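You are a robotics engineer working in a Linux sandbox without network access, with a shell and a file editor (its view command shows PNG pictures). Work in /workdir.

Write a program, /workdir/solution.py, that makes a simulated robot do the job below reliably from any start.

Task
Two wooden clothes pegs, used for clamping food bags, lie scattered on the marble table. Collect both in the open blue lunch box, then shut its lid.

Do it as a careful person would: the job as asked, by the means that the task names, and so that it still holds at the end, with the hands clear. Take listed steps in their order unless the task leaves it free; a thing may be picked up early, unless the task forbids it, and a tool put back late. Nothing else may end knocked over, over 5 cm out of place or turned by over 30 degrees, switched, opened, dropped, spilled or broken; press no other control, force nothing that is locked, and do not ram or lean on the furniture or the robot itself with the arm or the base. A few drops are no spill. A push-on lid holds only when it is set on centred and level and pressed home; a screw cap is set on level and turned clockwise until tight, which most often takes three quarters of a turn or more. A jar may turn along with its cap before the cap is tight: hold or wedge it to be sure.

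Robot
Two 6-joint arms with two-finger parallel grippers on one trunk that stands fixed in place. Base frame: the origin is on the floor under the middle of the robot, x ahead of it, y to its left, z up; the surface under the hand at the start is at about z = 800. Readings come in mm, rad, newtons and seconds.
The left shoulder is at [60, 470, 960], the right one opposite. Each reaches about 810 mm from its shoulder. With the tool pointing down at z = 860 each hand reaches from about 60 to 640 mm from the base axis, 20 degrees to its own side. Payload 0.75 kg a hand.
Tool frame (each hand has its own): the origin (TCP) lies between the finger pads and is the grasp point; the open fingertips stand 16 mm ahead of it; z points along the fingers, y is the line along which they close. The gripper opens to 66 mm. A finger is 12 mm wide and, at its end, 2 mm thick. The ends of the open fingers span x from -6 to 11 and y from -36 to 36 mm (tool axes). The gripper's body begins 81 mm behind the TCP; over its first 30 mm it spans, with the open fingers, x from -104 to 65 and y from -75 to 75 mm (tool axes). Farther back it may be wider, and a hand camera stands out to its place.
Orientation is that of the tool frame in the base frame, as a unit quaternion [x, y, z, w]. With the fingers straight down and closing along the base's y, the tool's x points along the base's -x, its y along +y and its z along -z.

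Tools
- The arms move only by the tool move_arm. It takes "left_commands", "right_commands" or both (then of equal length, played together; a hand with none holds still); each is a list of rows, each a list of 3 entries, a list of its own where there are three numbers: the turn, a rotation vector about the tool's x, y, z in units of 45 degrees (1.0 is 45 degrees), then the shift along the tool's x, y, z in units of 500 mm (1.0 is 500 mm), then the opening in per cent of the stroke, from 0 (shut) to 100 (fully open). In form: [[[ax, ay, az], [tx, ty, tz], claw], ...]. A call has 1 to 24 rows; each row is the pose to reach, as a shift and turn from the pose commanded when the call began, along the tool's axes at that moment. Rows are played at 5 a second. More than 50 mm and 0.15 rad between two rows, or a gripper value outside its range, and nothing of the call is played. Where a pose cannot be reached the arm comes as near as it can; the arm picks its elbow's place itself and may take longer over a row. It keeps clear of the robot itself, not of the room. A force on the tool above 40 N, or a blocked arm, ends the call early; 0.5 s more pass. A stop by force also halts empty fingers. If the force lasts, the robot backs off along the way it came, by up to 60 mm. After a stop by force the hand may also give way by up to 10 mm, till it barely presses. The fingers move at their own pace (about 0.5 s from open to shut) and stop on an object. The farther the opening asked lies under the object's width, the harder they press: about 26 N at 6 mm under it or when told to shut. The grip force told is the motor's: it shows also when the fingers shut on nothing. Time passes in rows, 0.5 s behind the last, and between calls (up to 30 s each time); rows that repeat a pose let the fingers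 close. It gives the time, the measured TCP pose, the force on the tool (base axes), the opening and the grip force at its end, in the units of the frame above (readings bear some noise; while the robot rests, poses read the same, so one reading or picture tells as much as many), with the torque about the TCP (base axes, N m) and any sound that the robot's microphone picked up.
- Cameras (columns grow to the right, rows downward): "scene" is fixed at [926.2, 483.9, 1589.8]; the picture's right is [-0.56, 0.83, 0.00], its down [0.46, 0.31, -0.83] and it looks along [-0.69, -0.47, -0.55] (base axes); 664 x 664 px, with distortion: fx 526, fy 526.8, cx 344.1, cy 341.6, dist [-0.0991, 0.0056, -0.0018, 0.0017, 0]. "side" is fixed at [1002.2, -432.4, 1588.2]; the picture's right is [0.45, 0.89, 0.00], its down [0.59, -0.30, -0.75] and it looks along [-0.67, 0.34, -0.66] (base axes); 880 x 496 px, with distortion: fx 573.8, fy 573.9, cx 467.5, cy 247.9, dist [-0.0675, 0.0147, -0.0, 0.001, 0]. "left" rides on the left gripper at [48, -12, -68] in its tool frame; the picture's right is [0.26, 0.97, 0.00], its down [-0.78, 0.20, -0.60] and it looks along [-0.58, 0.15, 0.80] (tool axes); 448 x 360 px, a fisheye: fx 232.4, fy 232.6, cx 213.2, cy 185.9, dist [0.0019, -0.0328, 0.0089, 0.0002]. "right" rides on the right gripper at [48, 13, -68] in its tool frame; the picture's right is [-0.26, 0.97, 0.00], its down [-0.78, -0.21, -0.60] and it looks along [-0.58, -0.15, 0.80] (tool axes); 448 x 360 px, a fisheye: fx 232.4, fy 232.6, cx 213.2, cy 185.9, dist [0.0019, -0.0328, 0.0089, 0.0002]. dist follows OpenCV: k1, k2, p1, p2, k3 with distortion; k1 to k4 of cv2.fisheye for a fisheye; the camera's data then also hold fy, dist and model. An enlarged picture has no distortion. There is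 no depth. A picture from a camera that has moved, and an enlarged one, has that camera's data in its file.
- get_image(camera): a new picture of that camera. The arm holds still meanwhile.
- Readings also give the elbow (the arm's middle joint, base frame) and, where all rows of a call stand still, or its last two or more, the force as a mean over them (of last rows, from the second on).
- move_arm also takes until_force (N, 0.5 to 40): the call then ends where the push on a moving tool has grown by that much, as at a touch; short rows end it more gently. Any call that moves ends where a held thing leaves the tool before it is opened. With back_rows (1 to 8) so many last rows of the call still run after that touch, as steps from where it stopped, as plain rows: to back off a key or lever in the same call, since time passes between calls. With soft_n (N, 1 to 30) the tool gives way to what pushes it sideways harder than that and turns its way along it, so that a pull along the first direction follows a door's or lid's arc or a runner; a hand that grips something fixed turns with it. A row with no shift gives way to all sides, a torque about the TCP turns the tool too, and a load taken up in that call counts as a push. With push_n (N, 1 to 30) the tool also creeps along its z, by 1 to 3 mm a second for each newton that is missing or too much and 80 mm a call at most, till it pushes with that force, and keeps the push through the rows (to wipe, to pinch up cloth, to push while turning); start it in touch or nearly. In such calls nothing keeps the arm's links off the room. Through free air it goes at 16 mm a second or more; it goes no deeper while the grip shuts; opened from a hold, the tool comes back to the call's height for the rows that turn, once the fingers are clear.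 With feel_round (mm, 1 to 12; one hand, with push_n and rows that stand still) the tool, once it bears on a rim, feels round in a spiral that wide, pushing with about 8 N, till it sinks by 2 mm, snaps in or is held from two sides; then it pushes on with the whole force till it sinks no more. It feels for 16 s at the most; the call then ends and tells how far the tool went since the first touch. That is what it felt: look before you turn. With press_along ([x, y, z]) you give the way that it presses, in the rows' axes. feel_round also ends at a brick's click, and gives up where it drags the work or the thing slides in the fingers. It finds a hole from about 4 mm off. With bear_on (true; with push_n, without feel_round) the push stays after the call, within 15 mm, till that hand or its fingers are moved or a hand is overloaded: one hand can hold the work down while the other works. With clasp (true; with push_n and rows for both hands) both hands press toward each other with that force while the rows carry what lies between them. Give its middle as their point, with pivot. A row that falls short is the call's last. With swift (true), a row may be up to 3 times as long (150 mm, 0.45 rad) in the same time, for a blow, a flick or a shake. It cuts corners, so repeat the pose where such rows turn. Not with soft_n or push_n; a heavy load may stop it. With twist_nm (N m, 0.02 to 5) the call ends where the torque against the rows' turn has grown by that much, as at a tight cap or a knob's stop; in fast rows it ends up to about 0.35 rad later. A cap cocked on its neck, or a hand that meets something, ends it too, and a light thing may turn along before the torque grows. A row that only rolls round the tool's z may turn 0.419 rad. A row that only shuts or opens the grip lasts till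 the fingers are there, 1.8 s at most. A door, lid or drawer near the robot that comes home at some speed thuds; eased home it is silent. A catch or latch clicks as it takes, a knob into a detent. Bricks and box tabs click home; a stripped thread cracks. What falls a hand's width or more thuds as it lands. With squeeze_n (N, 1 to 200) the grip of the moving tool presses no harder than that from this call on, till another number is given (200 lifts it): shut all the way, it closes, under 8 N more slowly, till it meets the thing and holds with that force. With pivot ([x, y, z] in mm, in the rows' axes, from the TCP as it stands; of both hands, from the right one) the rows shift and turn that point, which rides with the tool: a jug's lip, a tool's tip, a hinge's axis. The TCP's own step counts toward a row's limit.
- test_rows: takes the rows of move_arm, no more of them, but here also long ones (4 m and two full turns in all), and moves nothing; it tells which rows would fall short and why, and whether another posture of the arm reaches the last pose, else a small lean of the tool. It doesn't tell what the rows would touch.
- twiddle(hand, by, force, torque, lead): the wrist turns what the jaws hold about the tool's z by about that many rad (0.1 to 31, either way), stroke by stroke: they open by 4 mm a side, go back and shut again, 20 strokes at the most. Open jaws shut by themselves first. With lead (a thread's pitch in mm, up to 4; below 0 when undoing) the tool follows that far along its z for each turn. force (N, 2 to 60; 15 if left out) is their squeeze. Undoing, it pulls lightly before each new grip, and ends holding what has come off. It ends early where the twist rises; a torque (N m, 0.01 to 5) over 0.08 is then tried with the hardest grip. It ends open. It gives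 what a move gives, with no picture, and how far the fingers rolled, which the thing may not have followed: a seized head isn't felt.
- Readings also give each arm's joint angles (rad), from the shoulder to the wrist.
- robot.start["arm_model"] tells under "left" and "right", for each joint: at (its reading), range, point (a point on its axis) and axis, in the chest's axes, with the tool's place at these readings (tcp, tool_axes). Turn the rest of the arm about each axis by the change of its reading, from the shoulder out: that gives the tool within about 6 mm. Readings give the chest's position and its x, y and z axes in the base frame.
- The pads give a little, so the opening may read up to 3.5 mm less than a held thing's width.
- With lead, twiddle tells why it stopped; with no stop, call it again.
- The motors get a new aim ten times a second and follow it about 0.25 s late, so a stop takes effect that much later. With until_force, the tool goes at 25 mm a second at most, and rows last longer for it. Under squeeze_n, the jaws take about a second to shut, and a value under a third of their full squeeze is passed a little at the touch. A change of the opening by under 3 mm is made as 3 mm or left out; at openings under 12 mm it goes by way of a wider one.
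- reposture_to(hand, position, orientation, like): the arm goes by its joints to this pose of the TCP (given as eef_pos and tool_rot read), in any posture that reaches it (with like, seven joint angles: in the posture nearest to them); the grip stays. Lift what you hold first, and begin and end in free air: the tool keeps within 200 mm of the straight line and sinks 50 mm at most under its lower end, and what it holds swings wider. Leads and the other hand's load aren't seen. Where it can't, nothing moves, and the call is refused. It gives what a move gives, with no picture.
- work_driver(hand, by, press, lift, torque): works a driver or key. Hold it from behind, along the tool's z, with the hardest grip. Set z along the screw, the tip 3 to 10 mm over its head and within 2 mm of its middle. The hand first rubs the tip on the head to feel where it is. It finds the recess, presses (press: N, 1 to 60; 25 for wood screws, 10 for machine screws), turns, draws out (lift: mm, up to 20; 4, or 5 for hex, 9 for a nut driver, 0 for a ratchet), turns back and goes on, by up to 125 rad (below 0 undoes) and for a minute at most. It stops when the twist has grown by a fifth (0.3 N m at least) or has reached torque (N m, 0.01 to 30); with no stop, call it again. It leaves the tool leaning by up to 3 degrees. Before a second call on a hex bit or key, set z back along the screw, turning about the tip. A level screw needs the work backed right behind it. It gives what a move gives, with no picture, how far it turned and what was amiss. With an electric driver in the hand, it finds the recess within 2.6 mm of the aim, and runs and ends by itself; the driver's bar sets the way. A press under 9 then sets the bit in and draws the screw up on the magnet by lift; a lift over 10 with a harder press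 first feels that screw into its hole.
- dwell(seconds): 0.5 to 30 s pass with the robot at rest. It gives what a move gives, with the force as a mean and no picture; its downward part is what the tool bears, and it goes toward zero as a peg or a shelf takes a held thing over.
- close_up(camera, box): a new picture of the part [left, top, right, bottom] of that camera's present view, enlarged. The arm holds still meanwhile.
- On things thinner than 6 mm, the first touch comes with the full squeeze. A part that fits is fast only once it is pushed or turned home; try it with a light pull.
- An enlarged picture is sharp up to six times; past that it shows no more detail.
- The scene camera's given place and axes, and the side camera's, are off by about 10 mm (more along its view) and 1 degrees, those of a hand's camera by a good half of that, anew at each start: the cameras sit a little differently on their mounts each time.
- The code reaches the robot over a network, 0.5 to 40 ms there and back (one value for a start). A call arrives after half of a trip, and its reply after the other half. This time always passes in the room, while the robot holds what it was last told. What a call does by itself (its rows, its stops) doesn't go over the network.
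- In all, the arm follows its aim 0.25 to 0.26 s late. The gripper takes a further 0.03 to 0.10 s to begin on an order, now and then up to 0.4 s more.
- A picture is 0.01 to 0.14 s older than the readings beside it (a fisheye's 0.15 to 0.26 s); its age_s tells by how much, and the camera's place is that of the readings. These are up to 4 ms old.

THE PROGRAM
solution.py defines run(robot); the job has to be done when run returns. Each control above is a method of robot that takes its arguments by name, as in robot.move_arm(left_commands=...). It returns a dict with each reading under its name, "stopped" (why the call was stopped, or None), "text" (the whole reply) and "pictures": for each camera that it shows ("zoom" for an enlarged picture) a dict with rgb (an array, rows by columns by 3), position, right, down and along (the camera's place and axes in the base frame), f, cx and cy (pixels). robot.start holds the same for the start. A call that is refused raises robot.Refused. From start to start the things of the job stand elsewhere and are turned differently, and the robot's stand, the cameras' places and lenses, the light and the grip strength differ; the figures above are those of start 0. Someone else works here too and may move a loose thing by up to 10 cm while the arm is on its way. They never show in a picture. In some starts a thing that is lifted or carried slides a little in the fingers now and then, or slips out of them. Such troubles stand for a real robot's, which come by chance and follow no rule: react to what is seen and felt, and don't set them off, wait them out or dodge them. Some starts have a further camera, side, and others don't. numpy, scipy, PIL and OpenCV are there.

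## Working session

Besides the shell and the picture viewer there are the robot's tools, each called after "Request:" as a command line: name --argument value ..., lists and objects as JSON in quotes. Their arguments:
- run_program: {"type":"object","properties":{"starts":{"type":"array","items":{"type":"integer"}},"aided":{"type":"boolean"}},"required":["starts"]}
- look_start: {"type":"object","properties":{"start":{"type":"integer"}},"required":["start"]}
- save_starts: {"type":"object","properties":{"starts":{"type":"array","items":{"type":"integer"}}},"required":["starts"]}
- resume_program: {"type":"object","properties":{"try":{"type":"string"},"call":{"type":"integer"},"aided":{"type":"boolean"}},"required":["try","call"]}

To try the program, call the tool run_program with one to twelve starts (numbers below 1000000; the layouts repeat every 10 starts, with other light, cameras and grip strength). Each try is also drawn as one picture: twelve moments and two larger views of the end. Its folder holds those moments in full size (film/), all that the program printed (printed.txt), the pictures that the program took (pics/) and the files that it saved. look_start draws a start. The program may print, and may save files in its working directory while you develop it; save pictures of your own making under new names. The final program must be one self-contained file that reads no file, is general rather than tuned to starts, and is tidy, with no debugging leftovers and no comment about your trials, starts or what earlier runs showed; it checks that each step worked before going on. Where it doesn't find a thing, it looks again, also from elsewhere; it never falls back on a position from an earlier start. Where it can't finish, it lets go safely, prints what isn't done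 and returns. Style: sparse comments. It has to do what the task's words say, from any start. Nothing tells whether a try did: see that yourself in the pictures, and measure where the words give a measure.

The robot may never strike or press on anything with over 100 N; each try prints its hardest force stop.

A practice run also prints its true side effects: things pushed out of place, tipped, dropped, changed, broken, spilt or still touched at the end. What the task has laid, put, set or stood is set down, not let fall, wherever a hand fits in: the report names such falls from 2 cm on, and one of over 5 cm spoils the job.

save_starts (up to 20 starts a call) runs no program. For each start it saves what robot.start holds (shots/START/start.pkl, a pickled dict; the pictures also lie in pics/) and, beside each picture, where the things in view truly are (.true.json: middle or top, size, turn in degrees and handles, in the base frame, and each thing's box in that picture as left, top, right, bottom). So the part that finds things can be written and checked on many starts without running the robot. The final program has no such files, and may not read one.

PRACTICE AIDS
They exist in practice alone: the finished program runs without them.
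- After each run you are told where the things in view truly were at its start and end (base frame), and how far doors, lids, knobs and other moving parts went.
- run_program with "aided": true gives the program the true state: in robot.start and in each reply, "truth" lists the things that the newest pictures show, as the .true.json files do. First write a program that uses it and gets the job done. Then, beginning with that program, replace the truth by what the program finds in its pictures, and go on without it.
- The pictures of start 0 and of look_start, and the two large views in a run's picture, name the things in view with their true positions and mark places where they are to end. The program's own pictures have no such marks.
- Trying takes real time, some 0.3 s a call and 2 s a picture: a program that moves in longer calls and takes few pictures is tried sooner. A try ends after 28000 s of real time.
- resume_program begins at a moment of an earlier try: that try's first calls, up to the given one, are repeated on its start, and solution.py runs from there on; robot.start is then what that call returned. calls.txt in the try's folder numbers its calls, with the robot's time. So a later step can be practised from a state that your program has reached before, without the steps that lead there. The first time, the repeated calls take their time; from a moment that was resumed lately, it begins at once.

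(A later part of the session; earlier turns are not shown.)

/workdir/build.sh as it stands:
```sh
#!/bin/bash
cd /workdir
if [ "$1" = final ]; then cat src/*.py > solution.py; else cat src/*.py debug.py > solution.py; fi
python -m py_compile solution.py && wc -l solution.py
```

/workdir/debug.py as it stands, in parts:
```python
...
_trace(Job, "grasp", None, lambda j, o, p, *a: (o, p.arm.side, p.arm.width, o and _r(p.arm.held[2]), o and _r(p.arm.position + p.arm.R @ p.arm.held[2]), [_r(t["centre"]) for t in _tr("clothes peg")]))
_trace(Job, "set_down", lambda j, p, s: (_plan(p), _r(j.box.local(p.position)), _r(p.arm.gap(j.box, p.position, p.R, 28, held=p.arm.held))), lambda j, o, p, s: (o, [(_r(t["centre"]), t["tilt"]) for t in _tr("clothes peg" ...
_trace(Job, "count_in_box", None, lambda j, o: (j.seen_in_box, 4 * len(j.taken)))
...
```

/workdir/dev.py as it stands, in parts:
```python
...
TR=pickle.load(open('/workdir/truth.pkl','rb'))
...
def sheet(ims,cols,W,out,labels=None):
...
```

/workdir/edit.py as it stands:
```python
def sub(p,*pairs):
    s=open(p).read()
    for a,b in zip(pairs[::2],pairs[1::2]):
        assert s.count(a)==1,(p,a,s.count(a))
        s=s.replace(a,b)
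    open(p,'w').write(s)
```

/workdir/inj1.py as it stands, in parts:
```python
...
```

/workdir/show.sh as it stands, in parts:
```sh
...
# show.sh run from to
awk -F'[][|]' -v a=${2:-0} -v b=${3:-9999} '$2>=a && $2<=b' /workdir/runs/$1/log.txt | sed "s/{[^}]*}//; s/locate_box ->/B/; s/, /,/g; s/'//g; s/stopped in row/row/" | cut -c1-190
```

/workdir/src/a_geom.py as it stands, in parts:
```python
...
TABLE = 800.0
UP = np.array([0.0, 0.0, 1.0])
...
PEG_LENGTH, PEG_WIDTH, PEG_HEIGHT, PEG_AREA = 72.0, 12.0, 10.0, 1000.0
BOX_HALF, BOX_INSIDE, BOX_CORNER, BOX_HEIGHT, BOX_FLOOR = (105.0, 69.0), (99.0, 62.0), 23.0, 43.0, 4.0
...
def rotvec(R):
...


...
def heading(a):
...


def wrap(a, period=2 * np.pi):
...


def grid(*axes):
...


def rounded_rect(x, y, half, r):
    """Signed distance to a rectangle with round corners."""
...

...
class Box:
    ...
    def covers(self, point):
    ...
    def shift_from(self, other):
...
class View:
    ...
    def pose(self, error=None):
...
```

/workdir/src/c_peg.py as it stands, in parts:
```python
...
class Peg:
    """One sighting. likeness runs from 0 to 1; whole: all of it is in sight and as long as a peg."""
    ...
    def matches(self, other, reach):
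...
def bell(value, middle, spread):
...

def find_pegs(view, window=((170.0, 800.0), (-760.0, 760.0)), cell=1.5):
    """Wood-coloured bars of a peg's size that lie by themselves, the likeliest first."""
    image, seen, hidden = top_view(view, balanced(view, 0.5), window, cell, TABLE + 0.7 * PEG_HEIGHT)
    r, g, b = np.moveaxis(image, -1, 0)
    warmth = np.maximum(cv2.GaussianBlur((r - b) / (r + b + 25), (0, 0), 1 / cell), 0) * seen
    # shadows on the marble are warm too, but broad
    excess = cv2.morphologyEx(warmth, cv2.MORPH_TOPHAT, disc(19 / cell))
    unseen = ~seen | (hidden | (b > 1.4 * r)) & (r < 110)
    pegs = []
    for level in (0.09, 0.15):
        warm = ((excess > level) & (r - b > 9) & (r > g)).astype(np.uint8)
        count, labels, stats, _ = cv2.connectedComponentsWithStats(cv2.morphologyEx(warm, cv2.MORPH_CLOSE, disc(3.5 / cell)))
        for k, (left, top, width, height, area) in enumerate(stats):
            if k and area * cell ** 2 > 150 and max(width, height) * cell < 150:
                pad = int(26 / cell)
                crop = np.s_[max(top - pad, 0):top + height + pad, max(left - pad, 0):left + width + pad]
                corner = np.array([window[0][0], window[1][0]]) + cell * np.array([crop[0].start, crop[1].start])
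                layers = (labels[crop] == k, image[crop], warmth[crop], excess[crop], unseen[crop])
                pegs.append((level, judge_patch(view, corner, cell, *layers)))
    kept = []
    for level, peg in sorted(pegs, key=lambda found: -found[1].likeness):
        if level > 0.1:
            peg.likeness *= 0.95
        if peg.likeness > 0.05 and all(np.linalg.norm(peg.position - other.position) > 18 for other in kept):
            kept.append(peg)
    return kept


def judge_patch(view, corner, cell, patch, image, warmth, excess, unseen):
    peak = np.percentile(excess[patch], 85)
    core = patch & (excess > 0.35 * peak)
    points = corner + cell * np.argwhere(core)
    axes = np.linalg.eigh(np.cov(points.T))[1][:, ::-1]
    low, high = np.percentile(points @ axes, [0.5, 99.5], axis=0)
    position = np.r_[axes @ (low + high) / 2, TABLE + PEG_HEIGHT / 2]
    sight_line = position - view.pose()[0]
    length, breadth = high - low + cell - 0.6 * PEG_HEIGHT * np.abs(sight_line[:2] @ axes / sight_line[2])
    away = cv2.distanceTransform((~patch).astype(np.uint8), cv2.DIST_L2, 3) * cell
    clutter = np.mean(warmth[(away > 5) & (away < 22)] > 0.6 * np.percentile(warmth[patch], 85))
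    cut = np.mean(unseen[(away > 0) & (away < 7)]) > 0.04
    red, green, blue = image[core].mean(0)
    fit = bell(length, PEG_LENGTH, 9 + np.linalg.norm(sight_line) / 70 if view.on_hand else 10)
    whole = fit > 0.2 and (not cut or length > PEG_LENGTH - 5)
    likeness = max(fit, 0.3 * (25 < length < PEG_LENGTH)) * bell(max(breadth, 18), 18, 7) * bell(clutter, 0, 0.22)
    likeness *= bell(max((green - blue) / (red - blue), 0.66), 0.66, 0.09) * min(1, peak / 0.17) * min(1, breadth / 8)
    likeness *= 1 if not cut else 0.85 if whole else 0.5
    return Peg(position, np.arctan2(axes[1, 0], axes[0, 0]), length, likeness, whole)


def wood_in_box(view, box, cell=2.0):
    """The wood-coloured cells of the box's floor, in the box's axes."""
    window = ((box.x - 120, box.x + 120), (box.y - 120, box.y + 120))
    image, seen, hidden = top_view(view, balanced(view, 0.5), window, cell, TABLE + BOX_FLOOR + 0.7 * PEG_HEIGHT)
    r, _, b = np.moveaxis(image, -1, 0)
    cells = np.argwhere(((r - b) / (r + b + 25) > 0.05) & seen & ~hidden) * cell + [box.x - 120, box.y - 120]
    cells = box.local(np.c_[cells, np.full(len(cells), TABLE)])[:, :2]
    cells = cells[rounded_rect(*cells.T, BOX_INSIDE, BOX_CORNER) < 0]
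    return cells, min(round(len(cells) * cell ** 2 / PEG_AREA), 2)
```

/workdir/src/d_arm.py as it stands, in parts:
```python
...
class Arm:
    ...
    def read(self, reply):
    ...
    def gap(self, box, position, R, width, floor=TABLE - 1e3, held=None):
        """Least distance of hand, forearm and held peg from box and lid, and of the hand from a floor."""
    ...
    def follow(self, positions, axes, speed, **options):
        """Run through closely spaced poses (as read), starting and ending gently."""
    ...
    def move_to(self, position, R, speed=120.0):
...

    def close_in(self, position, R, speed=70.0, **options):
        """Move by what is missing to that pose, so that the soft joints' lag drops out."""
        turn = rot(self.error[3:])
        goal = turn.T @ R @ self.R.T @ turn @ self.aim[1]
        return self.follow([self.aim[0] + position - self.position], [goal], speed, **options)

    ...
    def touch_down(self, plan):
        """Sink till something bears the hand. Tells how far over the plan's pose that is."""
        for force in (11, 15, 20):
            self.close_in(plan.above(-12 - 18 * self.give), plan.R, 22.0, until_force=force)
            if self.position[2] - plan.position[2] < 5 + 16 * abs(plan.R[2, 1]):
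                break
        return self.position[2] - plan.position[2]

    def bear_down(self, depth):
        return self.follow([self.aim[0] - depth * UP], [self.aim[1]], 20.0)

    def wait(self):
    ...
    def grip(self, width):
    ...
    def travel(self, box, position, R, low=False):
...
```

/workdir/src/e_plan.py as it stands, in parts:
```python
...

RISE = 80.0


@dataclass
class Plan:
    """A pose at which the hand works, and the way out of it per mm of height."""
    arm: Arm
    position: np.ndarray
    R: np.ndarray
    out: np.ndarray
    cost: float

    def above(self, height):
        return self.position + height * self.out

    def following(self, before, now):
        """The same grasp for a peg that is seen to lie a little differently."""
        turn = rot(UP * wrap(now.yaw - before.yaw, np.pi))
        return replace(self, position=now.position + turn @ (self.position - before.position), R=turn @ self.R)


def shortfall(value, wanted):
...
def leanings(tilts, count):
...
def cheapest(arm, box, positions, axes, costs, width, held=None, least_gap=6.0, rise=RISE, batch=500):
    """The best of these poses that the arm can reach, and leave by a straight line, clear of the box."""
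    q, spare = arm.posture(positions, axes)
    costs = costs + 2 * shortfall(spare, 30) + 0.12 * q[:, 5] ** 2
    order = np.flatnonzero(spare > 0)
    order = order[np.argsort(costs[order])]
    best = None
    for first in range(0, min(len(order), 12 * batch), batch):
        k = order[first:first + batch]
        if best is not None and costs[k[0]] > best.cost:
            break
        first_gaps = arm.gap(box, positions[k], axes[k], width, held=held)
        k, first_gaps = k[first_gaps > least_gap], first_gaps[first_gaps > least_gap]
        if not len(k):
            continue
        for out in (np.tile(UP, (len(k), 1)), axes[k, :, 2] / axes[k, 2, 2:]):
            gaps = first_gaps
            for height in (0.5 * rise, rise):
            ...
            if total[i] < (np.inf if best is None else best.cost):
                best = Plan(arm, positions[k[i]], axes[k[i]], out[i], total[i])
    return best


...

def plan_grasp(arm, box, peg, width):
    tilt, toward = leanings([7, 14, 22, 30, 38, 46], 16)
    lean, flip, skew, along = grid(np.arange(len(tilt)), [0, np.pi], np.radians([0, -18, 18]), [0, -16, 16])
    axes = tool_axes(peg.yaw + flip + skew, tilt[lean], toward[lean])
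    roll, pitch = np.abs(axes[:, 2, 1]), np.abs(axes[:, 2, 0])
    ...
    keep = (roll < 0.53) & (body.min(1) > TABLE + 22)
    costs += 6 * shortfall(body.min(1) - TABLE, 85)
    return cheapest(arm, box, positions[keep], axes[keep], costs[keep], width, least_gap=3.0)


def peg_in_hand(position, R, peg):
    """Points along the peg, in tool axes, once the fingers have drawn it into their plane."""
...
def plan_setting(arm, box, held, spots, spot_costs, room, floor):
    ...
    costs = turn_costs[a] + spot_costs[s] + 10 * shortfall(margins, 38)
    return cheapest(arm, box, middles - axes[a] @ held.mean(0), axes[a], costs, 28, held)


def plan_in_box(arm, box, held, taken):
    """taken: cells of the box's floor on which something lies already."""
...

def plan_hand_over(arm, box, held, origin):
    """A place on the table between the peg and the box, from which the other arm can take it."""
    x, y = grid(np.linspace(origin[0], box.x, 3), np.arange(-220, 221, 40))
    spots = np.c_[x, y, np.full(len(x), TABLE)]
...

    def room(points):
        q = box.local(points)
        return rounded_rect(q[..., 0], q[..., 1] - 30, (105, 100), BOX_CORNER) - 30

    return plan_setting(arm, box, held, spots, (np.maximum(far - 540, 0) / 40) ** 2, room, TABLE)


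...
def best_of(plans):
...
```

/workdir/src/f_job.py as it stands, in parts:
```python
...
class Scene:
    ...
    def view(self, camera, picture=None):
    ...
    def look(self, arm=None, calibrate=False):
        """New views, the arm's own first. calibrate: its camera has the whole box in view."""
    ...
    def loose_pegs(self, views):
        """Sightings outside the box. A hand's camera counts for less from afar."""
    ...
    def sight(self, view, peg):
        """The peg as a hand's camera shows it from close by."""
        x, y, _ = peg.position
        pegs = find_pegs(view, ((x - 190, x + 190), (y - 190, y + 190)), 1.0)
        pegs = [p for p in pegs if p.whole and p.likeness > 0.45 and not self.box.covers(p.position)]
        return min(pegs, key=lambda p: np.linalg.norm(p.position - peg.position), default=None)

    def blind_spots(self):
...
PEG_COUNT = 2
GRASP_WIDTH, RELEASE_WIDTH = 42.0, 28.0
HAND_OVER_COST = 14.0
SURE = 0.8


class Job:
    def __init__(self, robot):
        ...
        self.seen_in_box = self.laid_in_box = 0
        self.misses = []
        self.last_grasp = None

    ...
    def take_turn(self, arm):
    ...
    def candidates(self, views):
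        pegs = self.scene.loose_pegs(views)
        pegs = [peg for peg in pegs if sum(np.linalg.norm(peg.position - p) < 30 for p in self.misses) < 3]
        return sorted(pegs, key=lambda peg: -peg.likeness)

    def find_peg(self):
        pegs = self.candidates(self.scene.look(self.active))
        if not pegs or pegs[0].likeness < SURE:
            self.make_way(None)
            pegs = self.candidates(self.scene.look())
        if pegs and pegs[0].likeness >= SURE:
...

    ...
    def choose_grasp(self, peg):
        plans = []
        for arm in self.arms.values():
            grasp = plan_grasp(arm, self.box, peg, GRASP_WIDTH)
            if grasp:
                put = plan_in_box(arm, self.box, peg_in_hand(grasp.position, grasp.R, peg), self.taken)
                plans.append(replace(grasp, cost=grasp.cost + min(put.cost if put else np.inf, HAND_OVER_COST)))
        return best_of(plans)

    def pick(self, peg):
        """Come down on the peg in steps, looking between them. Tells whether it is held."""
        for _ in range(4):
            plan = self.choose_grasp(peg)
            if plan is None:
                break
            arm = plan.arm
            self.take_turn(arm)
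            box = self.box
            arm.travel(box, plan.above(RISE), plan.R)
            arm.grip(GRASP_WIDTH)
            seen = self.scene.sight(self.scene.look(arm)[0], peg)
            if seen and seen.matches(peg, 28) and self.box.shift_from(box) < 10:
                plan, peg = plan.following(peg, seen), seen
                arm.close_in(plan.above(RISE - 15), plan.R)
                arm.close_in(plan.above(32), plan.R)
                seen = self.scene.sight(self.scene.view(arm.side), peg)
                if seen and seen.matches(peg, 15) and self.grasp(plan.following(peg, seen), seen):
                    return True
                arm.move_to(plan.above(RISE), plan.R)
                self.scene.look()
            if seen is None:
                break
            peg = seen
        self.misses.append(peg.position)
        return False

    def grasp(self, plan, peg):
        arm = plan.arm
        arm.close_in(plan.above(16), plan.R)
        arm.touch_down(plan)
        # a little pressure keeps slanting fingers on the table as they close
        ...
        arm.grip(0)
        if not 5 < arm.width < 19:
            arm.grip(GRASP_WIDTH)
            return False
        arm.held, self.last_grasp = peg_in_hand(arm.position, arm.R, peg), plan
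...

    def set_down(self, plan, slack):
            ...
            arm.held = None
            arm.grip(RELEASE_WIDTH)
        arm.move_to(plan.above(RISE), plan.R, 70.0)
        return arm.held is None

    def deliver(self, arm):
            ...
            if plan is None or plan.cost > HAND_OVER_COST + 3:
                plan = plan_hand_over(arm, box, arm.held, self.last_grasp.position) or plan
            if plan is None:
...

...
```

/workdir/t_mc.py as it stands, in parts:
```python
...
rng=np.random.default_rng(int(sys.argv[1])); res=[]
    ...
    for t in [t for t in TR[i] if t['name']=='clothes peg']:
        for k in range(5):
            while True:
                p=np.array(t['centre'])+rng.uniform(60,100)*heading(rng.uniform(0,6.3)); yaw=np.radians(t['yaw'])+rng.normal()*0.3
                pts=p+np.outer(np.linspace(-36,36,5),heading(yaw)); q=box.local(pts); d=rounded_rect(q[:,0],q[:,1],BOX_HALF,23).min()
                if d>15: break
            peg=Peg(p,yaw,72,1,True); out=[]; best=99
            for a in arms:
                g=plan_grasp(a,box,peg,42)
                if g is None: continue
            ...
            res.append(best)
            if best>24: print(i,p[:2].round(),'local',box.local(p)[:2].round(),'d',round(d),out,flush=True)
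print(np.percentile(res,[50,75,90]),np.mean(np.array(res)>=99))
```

```bash
cd /workdir && export OMP_NUM_THREADS=1 OPENBLAS_NUM_THREADS=1 && python - <<'E'
from dev import *
rows=pickle.load(open('/tmp/feat.pkl','rb')); F=pickle.load(open('/tmp/F.pkl','rb')); ok=np.array([r[1] for r in rows])
def ramp(v,a,b): return np.clip((v-a)/(b-a),0,1)
K=F[:,0]*ramp(F[:,10],.5,.82)*ramp(F[:,6],.9,.35)*ramp(F[:,7],.2,.58)*ramp(F[:,9],5,12)
np.set_printoptions(precision=2,suppress=True,linewidth=200)
for i in np.argsort(-K*~ok)[:10]: print(rows[i][0][:9].ljust(9),round(K[i],2),F[i],rows[i][5].round())
print()
for i in np.argsort(K/F[:,0]+~ok)[:14]: print(rows[i][0][:9].ljust(9),round(K[i],2),F[i],rows[i][5].round())
P=np.array([t['centre'] for i in range(10) for t in TR[i] if t['name']=='clothes peg']); print(P.min(0),P.max(0))
print(sorted({t['name'] for i in range(60) for t in TR[i]}))
E
```

```text
39scene   0.8 [ 0.8   0.36  0.35  0.99  0.01  0.02  0.04  1.07  0.51 19.05  0.98] [ 548. -507.  805.]
51side    0.77 [ 0.77  0.34  0.34  1.    0.    0.    0.08  1.06  0.5  17.86  0.96] [ 611. -648.  805.]
16side    0.62 [ 0.68  0.35  0.34  0.99  0.01  0.02  0.08  0.98  0.49 23.15  0.79] [ 527. -563.  805.]
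45scene   0.62 [ 0.78  0.27  0.24  0.89  0.1   0.39  0.32  0.97  0.57 13.18  0.75] [ 624. -420.  805.]
55scene   0.49 [ 0.68  0.22  0.2   0.91  0.1   0.43  0.28  0.93  0.61 16.72  0.73] [ 602. -368.  805.]
47scene   0.44 [ 0.44  0.2   0.15  0.75  0.11  0.55  0.    1.17  0.6  13.32  0.91] [ 684. -420.  805.]
24/58righ 0.44 [ 0.44  0.18  0.16  0.85  0.03  0.17  0.    1.05  0.61 13.02  0.94] [ 606. -317.  805.]
t6/37left 0.43 [ 0.57  0.2   0.18  0.89  0.02  0.09  0.49  0.62  0.45 25.47  0.89] [ 202. -242.  805.]
20/60righ 0.4 [ 0.48  0.31  0.31  1.    0.    0.    0.02  0.93  0.49 26.23  0.76] [ 539. -642.  805.]
49/118sce 0.39 [ 0.8   0.21  0.21  1.    0.    0.    0.    1.    0.43 16.39  0.66] [ 440. -671.  805.]

37/87righ 0.02 [ 0.48  0.24  0.21  0.84  0.06  0.25  0.14  0.91  0.47 24.96  0.51] [408.  11. 805.]
37/90righ 0.05 [ 0.58  0.24  0.2   0.84  0.06  0.25  0.14  0.91  0.47 23.66  0.53] [410.   8. 805.]
49/27righ 0.37 [ 0.85  0.26  0.26  1.    0.    0.    0.04  0.81  0.49 17.5   0.64] [ 497. -135.  805.]
49/23righ 0.2 [ 0.37  0.25  0.25  1.    0.    0.    0.01  0.78  0.49 15.81  0.67] [ 504. -140.  805.]
25/26left 0.47 [ 0.85  0.28  0.28  0.99  0.01  0.05  0.13  0.85  0.51 17.53  0.68] [528. 243. 805.]
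17/39left 0.63 [ 1.    0.22  0.22  0.99  0.01  0.03  0.17  0.87  0.48 14.31  0.7 ] [581. -10. 805.]
25/74left 0.55 [ 0.84  0.27  0.27  1.    0.    0.    0.01  0.79  0.46 17.68  0.71] [532. 244. 805.]
25/78left 0.57 [ 0.84  0.27  0.27  1.    0.    0.    0.02  0.77  0.46 18.2   0.72] [532. 244. 805.]
37/67righ 0.59 [ 0.86  0.25  0.25  1.    0.    0.    0.28  0.82  0.48 14.97  0.72] [452.  63. 805.]
28/28righ 0.59 [ 0.79  0.34  0.34  1.    0.    0.    0.    0.48  0.49 18.38  0.93] [ 555. -237.  805.]
58right   0.65 [ 0.86  0.17  0.17  1.    0.    0.    0.16  0.72  0.57 14.98  0.74] [ 486. -229.  805.]
52left    0.29 [ 0.38  0.23  0.23  0.98  0.01  0.03  0.09  0.71  0.5  16.38  0.74] [479. 301. 805.]
13/14scen 0.65 [ 0.85  0.3   0.29  0.96  0.01  0.02  0.    0.86  0.51 15.26  0.74] [388. 286. 805.]
29/33left 0.76 [ 0.95  0.32  0.3   0.94  0.03  0.09  0.1   0.5   0.5  14.21  0.94] [324. 144. 805.]
[ 279. -495.  805.] [561. 343. 805.]
['banana', 'clothes peg', 'cutlery drawer', 'dial', 'kitchen timer', 'linen drawer', 'lolly stick', 'lunch box', 'lunch box lid', 'milk jug', 'ramekin', 'saucer', 'spoon', 'teaspoon']
```

```bash
cd /workdir && export OMP_NUM_THREADS=1 OPENBLAS_NUM_THREADS=1 && python - <<'E'
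from dev import *
rows=pickle.load(open('/tmp/feat.pkl','rb')); F=pickle.load(open('/tmp/F.pkl','rb')); ok=np.array([r[1] for r in rows])
def ramp(v,a,b): return np.clip((v-a)/(b-a),0,1)
K=F[:,0]*ramp(F[:,10],.5,.82)*ramp(F[:,6],.9,.35)*ramp(F[:,7],.2,.58)*ramp(F[:,9],5,12)
idx=list(np.argsort(-K*~ok)[:8])+list(np.argsort(K/F[:,0]+~ok)[:14])+list(np.argsort(F[:,0]+~ok)[:10])
def sq(r):
    im=np.clip(r[3][2][...,::-1],0,255).astype(np.uint8); n=max(im.shape[:2]); s=150/n
    im=cv2.resize(cv2.copyMakeBorder(im,0,n-im.shape[0],0,n-im.shape[1],0),(150,150))
    m=cv2.resize(cv2.copyMakeBorder(r[3][1].astype(np.uint8),0,n-r[3][1].shape[0],0,n-r[3][1].shape[1],0),(150,150),interpolation=0)
    cv2.drawContours(im,cv2.findContours(m,0,1)[0],-1,(0,255,0),1); return im
sheet([sq(rows[i]) for i in idx],8,150,'v/a.png',[f'{F[i,0]:.2f} {rows[i][0][:9]}' for i in idx])
E
```

```text
(no output)
```

View /workdir/v/a.png

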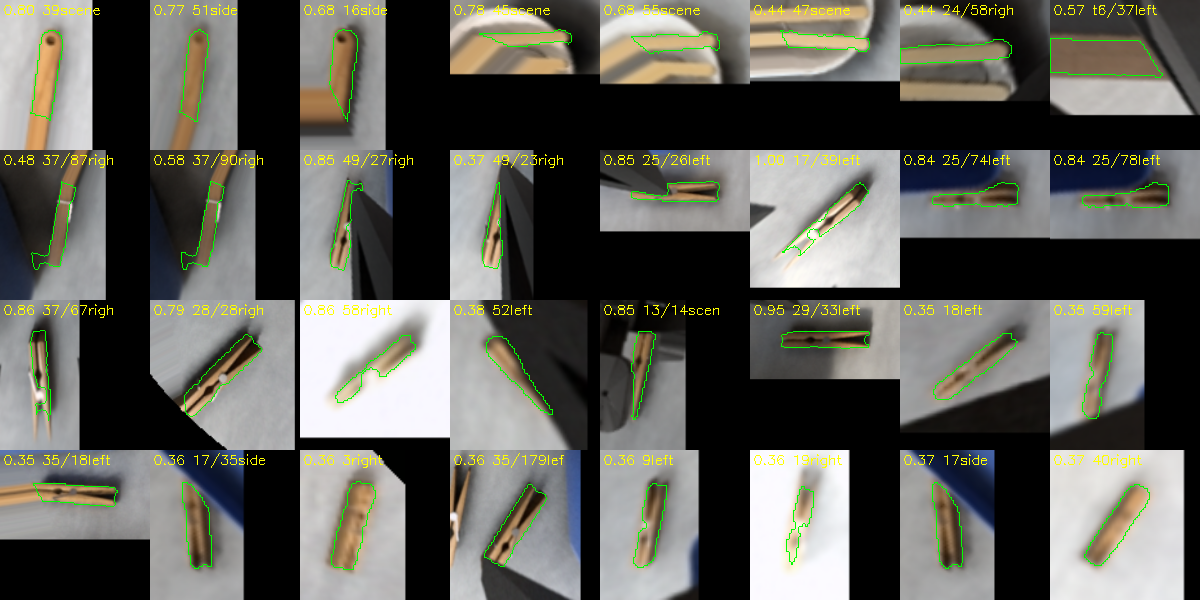

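```bash
cd /workdir && export OMP_NUM_THREADS=1 OPENBLAS_NUM_THREADS=1 && python - <<'E'
s=open('src/c_peg.py').read()
a=s.index('def judge_patch'); b=s.index('def wood_in_box')
new='''def judge_patch(view, corner, cell, patch, image, warmth, excess, unseen):
    peak, warmest = np.percentile(excess[patch], 85), np.percentile(warmth[patch], 85)
    core = patch & (excess > 0.35 * peak)
    points = corner + cell * np.stack(np.indices(patch.shape), -1)
    axes = np.linalg.eigh(np.cov(points[core].T))[1][:, ::-1]
    low, high = np.percentile(points[core] @ axes, [0.5, 99.5], axis=0)
    position = np.r_[axes @ (low + high) / 2, TABLE + PEG_HEIGHT / 2]
    sight_line = position - view.pose()[0]
    length, breadth = high - low + cell - 0.6 * PEG_HEIGHT * np.abs(sight_line[:2] @ axes / sight_line[2])
    away = cv2.distanceTransform((~patch).astype(np.uint8), cv2.DIST_L2, 3) * cell
    around = (away > 4) & (away < 22)
    cut = np.mean(unseen[(away > 0) & (away < 7)]) > 0.04
    fit = bell(length, PEG_LENGTH, 9 + np.linalg.norm(sight_line) / 70 if view.on_hand else 10)
    whole = fit > 0.2 and (not cut or length > PEG_LENGTH - 5)

    along, across = np.moveaxis(points @ axes, -1, 0)
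    in_line = (away > 2) & (away < 12) & (across > low[1] - 2) & (across < high[1] + 2)
    beyond = max(np.percentile(np.r_[0, warmth[in_line & end]], 70) for end in (along < low[0], along > high[0]))
    red, green, blue = image[core].mean(0)
    marks = [max(fit, 0.3 * (25 < length < PEG_LENGTH)),
             ramp(breadth, 2, 9) * bell(max(breadth, 18), 18, 7),
             (0.75 if whole else 0.5) if cut else ramp(core.sum() * cell ** 2 / np.prod(high - low + 1e-3), 0.3, 0.8),
             ramp(peak, 0, 0.17) * bell(max((green - blue) / (red - blue), 0.66), 0.66, 0.09),
             ramp(red / (1 + np.percentile(image[around, 0], 75)), 0.15, 0.5),
             bell(np.mean(warmth[around] > 0.6 * warmest), 0, 0.22) * ramp(beyond / warmest, 1.1, 0.35)]
    return Peg(position, np.arctan2(axes[1, 0], axes[0, 0]), length, float(np.prod(marks)), whole)


'''
s=s[:a]+new+s[b:]
s=s.replace('''def find_pegs(''','''def ramp(value, none, full):
    return float(np.clip((value - none) / (full - none), 0, 1))


def find_pegs(''')
open('src/c_peg.py','w').write(s)
E
(python t_peg2.py 0 > /tmp/o0 2>&1 &) ; python t_peg2.py 1 009 010 011; sleep 5; cat /tmp/o0
```

```text
307 true; pct [0.81 0.86 0.89 0.95 0.98] s/view 0.11
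[(0.66, '37/100right', 81, [392.0, 6.0]), (0.72, '37/67right', 67, [446.0, 50.0]), (0.75, '49/27right', 72, [487.0, -146.0]), (0.81, '17/39left', 72, [577.0, -8.0]), (0.81, '14/27right', 65, [456.0, -158.0]), (0.82, '37/95right', 78, [392.0, 6.0]), (0.82, '21/10scene', 65, [456.0, 343.0]), (0.82, '11/60side', 65, [456.0, 343.0]), (0.83, '34/103left', 66, [279.0, 256.0]), (0.83, '35/82left', 73, [442.0, -67.0])]
21 false [(0.7, '21/17side', [722.0, -685.0], 73), (0.66, '17/101right', [260.0, -304.0], 77), (0.66, '34/136right', [205.0, -73.0], 72), (0.62, '25/116left', [261.0, 246.0], 80), (0.58, '27/91right', [264.0, -292.0], 71), (0.54, '11/157left', [332.0, 233.0], 80), (0.54, '49/118scene', [440.0, -671.0], 73), (0.53, '29/33left', [280.0, -20.0], 76), (0.52, '17/69right', [262.0, -424.0], 78), (0.43, '20/60right', [539.0, -642.0], 84)]
239 true; pct [0.75 0.86 0.91 0.95 0.98] s/view 0.15
[(0.26, '29right', 27, [419.0, -174.0]), (0.34, '19right', 50, [419.0, -174.0]), (0.74, '34scene', 67, [279.0, 256.0]), (0.76, '33side', 64, [472.0, -180.0]), (0.77, '32side', 64, [484.0, -251.0]), (0.79, '21scene', 65, [456.0, 343.0]), (0.81, '25right', 62, [460.0, -39.0]), (0.81, '50side', 65, [404.0, -16.0]), (0.82, '59right', 62, [419.0, -174.0]), (0.82, '5scene', 65, [460.0, -39.0])]
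22 false [(0.71, '39scene', [548.0, -507.0], 72), (0.69, '45scene', [624.0, -420.0], 74), (0.68, '51side', [611.0, -648.0], 75), (0.61, '58side', [584.0, 667.0], 75), (0.61, '55scene', [602.0, -368.0], 67), (0.6, '56scene', [577.0, -341.0], 69), (0.6, '16side', [527.0, -563.0], 77), (0.58, '49side', [645.0, 244.0], 72), (0.51, '1right', [281.0, -284.0], 85), (0.5, '39scene', [580.0, -423.0], 69)]
```

```bash
cd /workdir && export OMP_NUM_THREADS=1 OPENBLAS_NUM_THREADS=1 && cp -r src /tmp/src_bak1 && python - <<'E'
from edit import sub
sub('src/d_arm.py',
'''    def close_in(self, position, R, speed=70.0, **options):
''','''    def shift(self, step, speed, **options):
        return self.follow([self.aim[0] + step], [self.aim[1]], speed, **options)

    def close_in(self, position, R):
''',
'''[goal], speed, **options)''','''[goal], 70.0)''',
'''            self.close_in(plan.above(-12 - 18 * self.give), plan.R, 22.0, until_force=force)
''','''            self.shift(plan.above(-12 - 18 * self.give) - self.position, 22.0, until_force=force)
''',
'''        return self.follow([self.aim[0] - depth * UP], [self.aim[1]], 20.0)
''','''        return self.shift(-depth * UP, 20.0)
''')
sub('src/e_plan.py',
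'''    out: np.ndarray
    cost: float

    def above''','''    out: np.ndarray
    width: float
    cost: float

    def above''',
'''axes[k[i]], out[i], total[i])''','''axes[k[i]], out[i], width, total[i])''',
'''def plan_grasp(arm, box, peg, width):
    tilt, toward = leanings([7, 14, 22, 30, 38, 46], 16)
    lean, flip, skew, along = grid(np.arange(len(tilt)), [0, np.pi], np.radians([0, -18, 18]), [0, -16, 16])
''','''def plan_grasp(arm, box, peg, failed, tight):
    """failed: the hand's axes at grasps of this peg that came to nothing. tight: also by its ends, opened less."""
    tilt, toward = leanings([7, 14, 22, 30, 38, 46], 16)
    offsets = [0, -14, 14, -27, 27] if tight else [0, -16, 16]
    lean, flip, skew, along = grid(np.arange(len(tilt)), [0, np.pi], np.radians([0, -18, 18]), offsets)
''',
'''    costs += 6 * shortfall(body.min(1) - TABLE, 85)
    return cheapest(arm, box, positions[keep], axes[keep], costs[keep], width, least_gap=3.0)
''','''    costs += 6 * shortfall(body.min(1) - TABLE, 85) + 10 * tight
    for R in failed:
        costs += 6 * shortfall(np.linalg.norm(rotvec(R.T @ axes), axis=1), 0.8)
    width, least_gap = (RELEASE_WIDTH, 0.0) if tight else (GRASP_WIDTH, 3.0)
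    return cheapest(arm, box, positions[keep], axes[keep], costs[keep], width, least_gap=least_gap)
''',
'''RISE = 80.0
''','''RISE = 80.0
GRASP_WIDTH, RELEASE_WIDTH = 42.0, 28.0
''',
'''axes[a], costs, 28, held)''','''axes[a], costs, RELEASE_WIDTH, held)''',
'''def plan_hand_over(arm, box, held, origin):
    """A place on the table between the peg and the box, from which the other arm can take it."""
''','''def plan_hand_over(arm, box, held, origin, taken):
    """A place on the table between the peg and the box, from which the other arm can take it."""
''',
'''        return rounded_rect(q[..., 0], q[..., 1] - 30, (105, 100), BOX_CORNER) - 30
''','''        margin = rounded_rect(q[..., 0], q[..., 1] - 30, (105, 100), BOX_CORNER) - 30
        return np.min([margin] + [np.linalg.norm(points - place, axis=-1) - 55 for place in taken], axis=0)
''')
sub('src/f_job.py',
'''        """The peg as a hand's camera shows it from close by."""
        x, y, _ = peg.position
        pegs = find_pegs(view, ((x - 190, x + 190), (y - 190, y + 190)), 1.0)
        pegs = [p for p in pegs if p.whole and p.likeness > 0.45 and not self.box.covers(p.position)]
        return min(pegs, key=lambda p: np.linalg.norm(p.position - peg.position), default=None)
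''','''        """The peg as a hand's camera shows it from close by. A part of it will do if it lies where expected."""
        x, y, _ = peg.position
        found = find_pegs(view, ((x - 190, x + 190), (y - 190, y + 190)), 1.0)
        for seen in sorted(found, key=lambda seen: np.linalg.norm(seen.position - peg.position)):
            if self.box.covers(seen.position):
                continue
            if seen.whole and seen.likeness > 0.45:
                return seen
            if seen.length < PEG_LENGTH and seen.likeness > 0.08 and seen.matches(peg, 36):
                along, slack = heading(seen.yaw), (PEG_LENGTH - seen.length) / 2
                shift = np.clip(along @ (peg.position - seen.position), -slack, slack)
                return replace(seen, position=seen.position + shift * along, whole=False)
        return None
''',
'''GRASP_WIDTH, RELEASE_WIDTH = 42.0, 28.0
HAND_OVER_COST = 14.0
SURE = 0.8
''','''HAND_OVER_COST = 14.0
SURE = 0.78
''',
'''        self.misses = []
''','''        self.sightings, self.misses = [], []
''',
'''        pegs = self.scene.loose_pegs(views)
        pegs = [peg for peg in pegs if sum(np.linalg.norm(peg.position - p) < 30 for p in self.misses) < 3]
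        return sorted(pegs, key=lambda peg: -peg.likeness)
''','''        pegs = self.scene.loose_pegs(views)
        self.sightings += [peg.position for peg in pegs if peg.likeness > 0.3]
        for peg in pegs:
            peg.likeness *= 0.9 ** len(self.missed(peg))
        return sorted(pegs, key=lambda peg: -peg.likeness)

    def missed(self, peg):
        return [R for position, R in self.misses if np.linalg.norm(peg.position - position) < 30]
''',
'''    def find_peg(self):
        pegs''','''    def find_peg(self):
        self.sightings = []
        pegs''',
'''        plans = []
        for arm in self.arms.values():
            grasp = plan_grasp(arm, self.box, peg, GRASP_WIDTH)
            if grasp:
                put = plan_in_box(arm, self.box, peg_in_hand(grasp.position, grasp.R, peg), self.taken)
                plans.append(replace(grasp, cost=grasp.cost + min(put.cost if put else np.inf, HAND_OVER_COST)))
        return best_of(plans)
''','''        plans = []
        for tight in (False, True):
            for arm in self.arms.values():
                grasp = plan_grasp(arm, self.box, peg, self.missed(peg), tight)
                if grasp:
                    put = plan_in_box(arm, self.box, peg_in_hand(grasp.position, grasp.R, peg), self.taken)
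                    plans.append(replace(grasp, cost=grasp.cost + min(put.cost if put else np.inf, HAND_OVER_COST)))
            if any(plan.cost < 22 for plan in plans):
                break
        return best_of(plans)

    def adjusted(self, plan, before, now, reach):
        """The grasp moved along with the peg, unless that is gone or lies too differently for it."""
        if now is None or not now.matches(before, reach):
            return None
        plan = plan.following(before, now)
        return plan if plan.arm.gap(self.box, plan.position, plan.R, plan.width) > -3 else None
''',
'''        for _ in range(4):
            plan = self.choose_grasp(peg)
            if plan is None:
                break
            arm = plan.arm
            self.take_turn(arm)
            box = self.box
            arm.travel(box, plan.above(RISE), plan.R)
            arm.grip(GRASP_WIDTH)
            seen = self.scene.sight(self.scene.look(arm)[0], peg)
            if seen and seen.matches(peg, 28) and self.box.shift_from(box) < 10:
                plan, peg = plan.following(peg, seen), seen
                arm.close_in(plan.above(RISE - 15), plan.R)
                arm.close_in(plan.above(32), plan.R)
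                seen = self.scene.sight(self.scene.view(arm.side), peg)
                if seen and seen.matches(peg, 15) and self.grasp(plan.following(peg, seen), seen):
                    return True
                arm.move_to(plan.above(RISE), plan.R)
                self.scene.look()
            if seen is None:
                break
            peg = seen
        self.misses.append(peg.position)
        return False
''','''        for _ in range(4):
            first = self.choose_grasp(peg)
            if first is None:
                self.misses.append((peg.position, np.eye(3)))
                return False
            arm = first.arm
            self.take_turn(arm)
            box = self.box
            arm.travel(box, first.above(RISE), first.R)
            arm.grip(first.width)
            seen = self.scene.sight(self.scene.look(arm)[0], peg)
            second = self.adjusted(first, peg, seen, 28)
            if second and self.box.shift_from(box) < 10:
                peg = seen
                arm.close_in(second.above(RISE - 15), second.R)
                arm.close_in(second.above(32), second.R)
                seen = self.scene.sight(self.scene.view(arm.side), peg)
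                last = self.adjusted(second, peg, seen, 15)
                if last and (peg.whole or seen.whole) and self.grasp(last, seen):
                    return True
                arm.move_to(second.above(RISE), second.R)
                self.scene.look()
                seen = None if last else seen
            if seen is None:
                break
            peg = seen
        self.misses.append((peg.position, first.R))
        return False
''',
'''        if not 5 < arm.width < 19:
            arm.grip(GRASP_WIDTH)
''','''        if not 5 < arm.width < 19:
            arm.grip(plan.width)
''',
'''            arm.grip(RELEASE_WIDTH)
''','''            arm.grip(plan.width)
''',
'''self.last_grasp.position) or plan''','''self.last_grasp.position, self.sightings) or plan''')
sub('t_mc.py',"g=plan_grasp(a,box,peg,42)","g=plan_grasp(a,box,peg,[],False) or plan_grasp(a,box,peg,[],True)","if d>15: break","if d>float(sys.argv[2]) and d<float(sys.argv[3]): break","p=np.array(t['centre'])+rng.uniform(60,100)*heading(rng.uniform(0,6.3)); yaw=np.radians(t['yaw'])+rng.normal()*0.3","p=box.centre+5*UP+rng.uniform(60,200)*heading(rng.uniform(0,6.3)); yaw=rng.uniform(0,6.3)\n                if p[0]<270: continue")
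sub('t_mc.py',"for k in range(5):","for k in range(3):","if best>24:","if best>90:","'d',round(d),out","'d',round(d),'yaw',round(np.degrees(wrap(yaw-box.yaw,np.pi)))")
E
./build.sh; (python t_mc.py 1 4 15 > /tmp/o0 2>&1 &); time python t_mc.py 2 15 40; sleep 20; cat /tmp/o0
```

```text
1447 solution.py
1 [432.  33.] local [-15.  87.] d 15 yaw -5
2 [508. -83.] local [ -4. 102.] d 15 yaw -30
4 [429.  13.] local [  1. 112.] d 21 yaw 36
5 [329. 152.] local [  8. 102.] d 26 yaw 11
6 [ 525. -135.] local [110. 114.] d 22 yaw -85
8 [401. 140.] local [ 60. 106.] d 30 yaw -14
9 [588.  91.] local [-98. 127.] d 36 yaw 63
9 [587. -63.] local [ 56. 121.] d 37 yaw -25
[13.40260182 23.33389399 99.        ] 0.13333333333333333
0 [ 343. -409.] local [-50.  99.] d 11 yaw 32
0 [ 299. -398.] local [ -4. 105.] d 14 yaw 36
1 [558. -53.] local [119.  18.] d 10 yaw 84
1 [520.  19.] local [73. 85.] d 6 yaw 16
1 [411.  34.] local [-37.  86.] d 13 yaw -8
2 [ 496. -126.] local [ 41. 107.] d 9 yaw 52
4 [473.  88.] local [-78.  74.] d 5 yaw 4
5 [343. 162.] local [16. 89.] d 6 yaw 23
6 [450. -58.] local [  3. 106.] d 11 yaw -47
8 [321.  37.] local [-66.  77.] d 5 yaw -4
9 [562. -26.] local [18. 96.] d 9 yaw 30
9 [558. -53.] local [45. 92.] d 14 yaw 15
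[18.77127524 35.38911767 99.        ] 0.2/workdir/t_plan.py:7: RuntimeWarning: invalid value encountered in arccos
  return f"{p.arm.side[0]} c{p.cost:.1f} tilt{np.degrees(np.arccos(-z[2])):.0f} rl{np.degrees(np.arcsin(abs(p.R[2,1]))):.0f} sp{sp:.0f} q{q[3:].round(1).tolist()}"

real	0m18.259s
user	0m16.935s
sys	0m0.864s
```

```bash
cd /workdir && sed -i 's/_r(p.arm.gap(j.box, p.position, p.R, 28, held=p.arm.held))/_r(p.arm.gap(j.box, p.position, p.R, p.width, held=p.arm.held))/' debug.py && ./build.sh && cat inj1.py >> solution.py
```

```text
1447 solution.py
```

Request:
run_program --starts '[34,35,49,42]' --aided true

```text
start 34: the program ran to its end; ended at 297 s after 234 calls; force stops 0; side effects: bag peg on the floor; bag peg was dropped, not set down; picture: runs/012_start34/film.png
truly, at the start (base frame, mm): clothes peg middle [279.0, 256.0, 805.0], turned 171.0 degrees; lunch box middle [367.0, 106.0, 821.0], turned -146.0 degrees; clothes peg middle [456.0, -158.0, 805.0], turned 114.0 degrees; lunch box lid middle [430.0, 14.0, 910.0], turned to 105.0 degrees (shut 0.0, open 105.0)
truly, at the end (base frame, mm): clothes peg middle [382.0, 112.0, 809.0], turned -145.0 degrees; lunch box middle [365.0, 109.0, 822.0], turned -145.0 degrees; clothes peg middle [299.0, -124.0, 5.0], turned 118.0 degrees; lunch box lid middle [429.0, 17.0, 910.0], turned to 105.0 degrees (shut 0.0, open 105.0); dial middle [570.0, 520.0, 848.0], turned to 0.0 degrees (shut 0.0, open 355.0); kitchen timer middle [570.0, 520.0, 817.0], turned -102.0 degrees; teaspoon middle [580.0, -470.0, 807.0], turned 5.0 degrees; lolly stick middle [564.0, -335.0, 821.0], turned -87.0 degrees
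truly, parts that move: lunch box lid turns from 0 (shut) to 105 (open) degrees: 105 at the start, 105 to 105 on the way, 105 at the end; dial turns from 0 (shut) to 355 (open) degrees: 0 at the start, 0 to 0 on the way, 0 at the end; cutlery drawer slides from 0 (shut) to 340 (open) mm: 0 at the start, 0 to 0 on the way, 0 at the end
Not done: the pegs are not both in the box and its lid is open (a peg was not found or could not be picked up).

start 35: the program ran to its end; ended at 275 s after 205 calls; force stops 1, the hardest at 40 N; side effects: none; picture: runs/012_start35/film.png
truly, at the start (base frame, mm): clothes peg middle [561.0, 273.0, 805.0], turned -91.0 degrees; lunch box middle [432.0, 150.0, 821.0], turned 93.0 degrees; clothes peg middle [460.0, -39.0, 805.0], turned -8.0 degrees; lunch box lid middle [320.0, 144.0, 910.0], turned to 105.0 degrees (shut 0.0, open 105.0); dial middle [620.0, 470.0, 848.0], turned to 0.0 degrees (shut 0.0, open 355.0); kitchen timer middle [620.0, 470.0, 817.0], turned -102.0 degrees; banana middle [600.0, 630.0, 819.0], turned -78.0 degrees
truly, at the end (base frame, mm): clothes peg middle [442.0, 119.0, 809.0], turned 96.0 degrees; lunch box middle [435.0, 148.0, 821.0], turned 93.0 degrees; clothes peg middle [429.0, 179.0, 809.0], turned 43.0 degrees; lunch box lid middle [437.0, 148.0, 867.0], turned to -0.0 degrees (shut 0.0, open 105.0); dial middle [620.0, 470.0, 848.0], turned to 0.0 degrees (shut 0.0, open 355.0); banana middle [600.0, 630.0, 819.0], turned -78.0 degrees; kitchen timer middle [620.0, 470.0, 817.0], turned -102.0 degrees
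truly, parts that move: lunch box lid turns from 0 (shut) to 105 (open) degrees: 105 at the start, 0 to 105 on the way, -0 at the end; dial turns from 0 (shut) to 355 (open) degrees: 0 at the start, 0 to 0 on the way, 0 at the end; linen drawer slides from 0 (shut) to 340 (open) mm: 0 at the start, 0 to 0 on the way, 0 at the end; cutlery drawer slides from 0 (shut) to 340 (open) mm: 0 at the start, 0 to 0 on the way, 0 at the end
Both pegs are in the lunch box and its lid is shut.

start 49: the program ran to its end; ended at 233 s after 182 calls; force stops 0; side effects: none; picture: runs/012_start49/film.png
truly, at the start (base frame, mm): clothes peg middle [380.0, 153.0, 805.0], turned -83.0 degrees; lunch box middle [465.0, -11.0, 821.0], turned -88.0 degrees; clothes peg middle [419.0, -174.0, 805.0], turned -11.0 degrees; lunch box lid middle [577.0, -8.0, 910.0], turned to 105.0 degrees (shut 0.0, open 105.0)
truly, at the end (base frame, mm): clothes peg middle [474.0, 11.0, 809.0], turned -86.0 degrees; lunch box middle [465.0, -8.0, 821.0], turned -89.0 degrees; clothes peg middle [469.0, -44.0, 809.0], turned 0.0 degrees; lunch box lid middle [462.0, -8.0, 867.0], turned to -0.0 degrees (shut 0.0, open 105.0); dial middle [620.0, 570.0, 848.0], turned to 0.0 degrees (shut 0.0, open 355.0)
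truly, parts that move: lunch box lid turns from 0 (shut) to 105 (open) degrees: 105 at the start, -0 to 105 on the way, -0 at the end; dial turns from 0 (shut) to 355 (open) degrees: 0 at the start, 0 to 0 on the way, 0 at the end
Both pegs are in the lunch box and its lid is shut.

start 42: the program ran to its end; ended at 269 s after 206 calls; force stops 0; side effects: none; picture: runs/012_start42/film.png
truly, at the start (base frame, mm): clothes peg middle [445.0, 291.0, 805.0], turned -137.0 degrees; lunch box middle [411.0, -50.0, 821.0], turned -111.0 degrees; clothes peg middle [484.0, -251.0, 805.0], turned -37.0 degrees; lunch box lid middle [516.0, -90.0, 910.0], turned to 105.0 degrees (shut 0.0, open 105.0)
truly, at the end (base frame, mm): clothes peg middle [428.0, -58.0, 809.0], turned 77.0 degrees; lunch box middle [392.0, -91.0, 821.0], turned -99.0 degrees; clothes peg middle [374.0, -69.0, 810.0], turned 83.0 degrees; lunch box lid middle [389.0, -91.0, 867.0], turned to -0.0 degrees (shut 0.0, open 105.0); dial middle [620.0, 520.0, 848.0], turned to 0.0 degrees (shut 0.0, open 355.0); kitchen timer middle [620.0, 520.0, 817.0], turned -102.0 degrees; banana middle [600.0, 680.0, 819.0], turned -78.0 degrees
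truly, parts that move: lunch box lid turns from 0 (shut) to 105 (open) degrees: 105 at the start, -0 to 105 on the way, -0 at the end; dial turns from 0 (shut) to 355 (open) degrees: 0 at the start, 0 to 0 on the way, 0 at the end; cutlery drawer slides from 0 (shut) to 340 (open) mm: 0 at the start, 0 to 0 on the way, 0 at the end
Both pegs are in the lunch box and its lid is shut.
```

```bash
cd /workdir && python brief.py 012; grep -n "INJECT" runs/012_start34/log.txt; grep -h "locate_box" runs/012_start42/log.txt | sed 's/{[^}]*}//; s/locate_box ->//; s/ left.*//; s/ right.*//' | tr '\n' ';' | cut -c1-1800
```

```text
34 | c9.4 t-1 Gr11.0 P(c9.8,g24) t-4 N(0,4) | c10.8 t0 Gr11.0 <66:'heard: thud'> N(0,0) find0.84 | c2.0 t0 Gl11.0 P(c2.0,g25) t-4 N(1,1228) find0.65 | c4.4 !sight148 find0.59 | c4.7 !sight191 findNone N(1,1220)
35 | c3.4 t-4 Gl11.0 P(c15.8,g12) t-7 N(0,0) | c9.1 <56:'stopped in row 8 (left hand): the force on the tool passed its limit at 40 N (the readings are from after the stop); the commanded pose is now the me> t1 Gl10.9 N(0,0) | c14.1 t0 Gr11.0 P(c5.2,g31) t2 N(0,0) | c10.1 t0 Gl11.0 P(c2.2,g25) t-5 N(1,1144) find0.80 | c6.0 t2 Gl10.9 P(c4.5,g24) t-8 N(2,2156) | Al0.4 | Al0.3 t-3 click
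42 | c3.1 t-1 Gr10.8 P(c10.1,g18) <36:'right hand out of reach, approached as far as the arm can: row 13 (row 13: joint 2 at its end (1 is at the shoulder); short by 3.0 mm and 0.0 rad)'> t-7 N(0,0) | c3.3 t0 Gl10.8 N(0,0) | c3.6 t1 Gl10.8 P(c3.5,g24) t-2 N(1,1208) find0.68 | c18.0 t-4 Gl10.8 P(c5.6,g16) t13 N(2,2280) | Ar4.1 | Ar0.0 click t-7
49 | c4.9 t4 Gr11.2 P(c46.4,g35) t-6 N(0,0) | c2.2 !sight54 | c2.0 t0 Gr11.2 <74:'heard: thud'> N(0,0) find0.87 | c3.6 t0 Gl11.2 P(c3.5,g21) t-8 N(1,1236) | c8.2 t2 Gr11.2 P(c4.9,g19) t-2 N(2,2448) | Al13.4 | Ar0.5 click t-5
40:[66|88] INJECTED DROP
[0|0]  [411, -54, 249, 101] q0.99  true[411, -50, -111] 105.0;[6|12]  [402, -52, 250, 106] q0.99  true[411, -50, -111] 105.0;[9|13]  [402, -52, 250, 106] q0.99  true[411, -50, -111] 105.0;[15|21]  [402, -52, 250, 106] q1.00  true[411, -50, -111] 105.0;[31|45]  [404, -52, 249, 105] q1.00  true[411, -50, -111] 105.0;[42|64]  [401, -52, 250, 105] q0.99  true[411, -50, -111] 105.0;[45|65]  [402, -52, 250, 105] q0.99  true[411, -50, -111] 105.0;[52|76]  [402, -52, 250, 106] q0.99  true[411, -50, -111] 105.0;[57|81]  [401, -52, 250, 106] q0.98  true[411, -50, -111] 105.0;[73|101]  [403, -52, 250, 105] q0.99  true[411, -50, -111] 105.0;[76|102]  [402, -52, 250, 105] q0.99  true[411, -50, -111] 105.0;[81|109]  [402, -52, 250, 105] q0.99  true[411, -50, -111] 105.0;[95|129]  [401, -52, 250, 106] q0.99  true[411, -50, -111] 105.0;[105|144]  [400, -52, 250, 105] q0.99  true[409, -49, -110] 105.0;[108|145]  [400, -52, 250, 105] q0.99  true[409, -49, -110] 105.0;[111|150]  [399, -52, 250, 105] q1.00  true[409, -49, -110] 105.0;[116|156]  [400, -51, 250, 105] q0.99  true[409, -49, -110] 105.0;[120|159]  [401, -53, 250, 105] q0.99  true[409, -49, -110] 105.0;[126|169]  [398, -51, 250, 105] q1.00  true[409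, -49, -110] 105.0;[130|173]  [399, -52, 250, 105] q1.00  true[409, -49, -110] 105.0;[134|176]  [399, -51, 250, 105] q1.00  true[409, -49, -110] 105.0;[140|184]  [398, -51, 250, 106] q0.99  true[409, -49, -110] 105.0;[144|188]  [399, -52, 250, 105] q1.00  true[409, -49, -110] 105.0;[148|192]  [399, -52, 250, 105] q1.00  true[409, -49, -110] 105.0;[153|198]  [397, -52, 250, 106] q0.99  true[409, -49, -110] 105.0;[167|214]  [383, -95, 262, 105] q1.00  true[391, -92, -99] 105.0;[171|217]  [383, -95, 262, 105] q1.00  true[391, -92, -99] 105.0;[183|232]  [383, -96, 262, 106] q0.99  true[39
```

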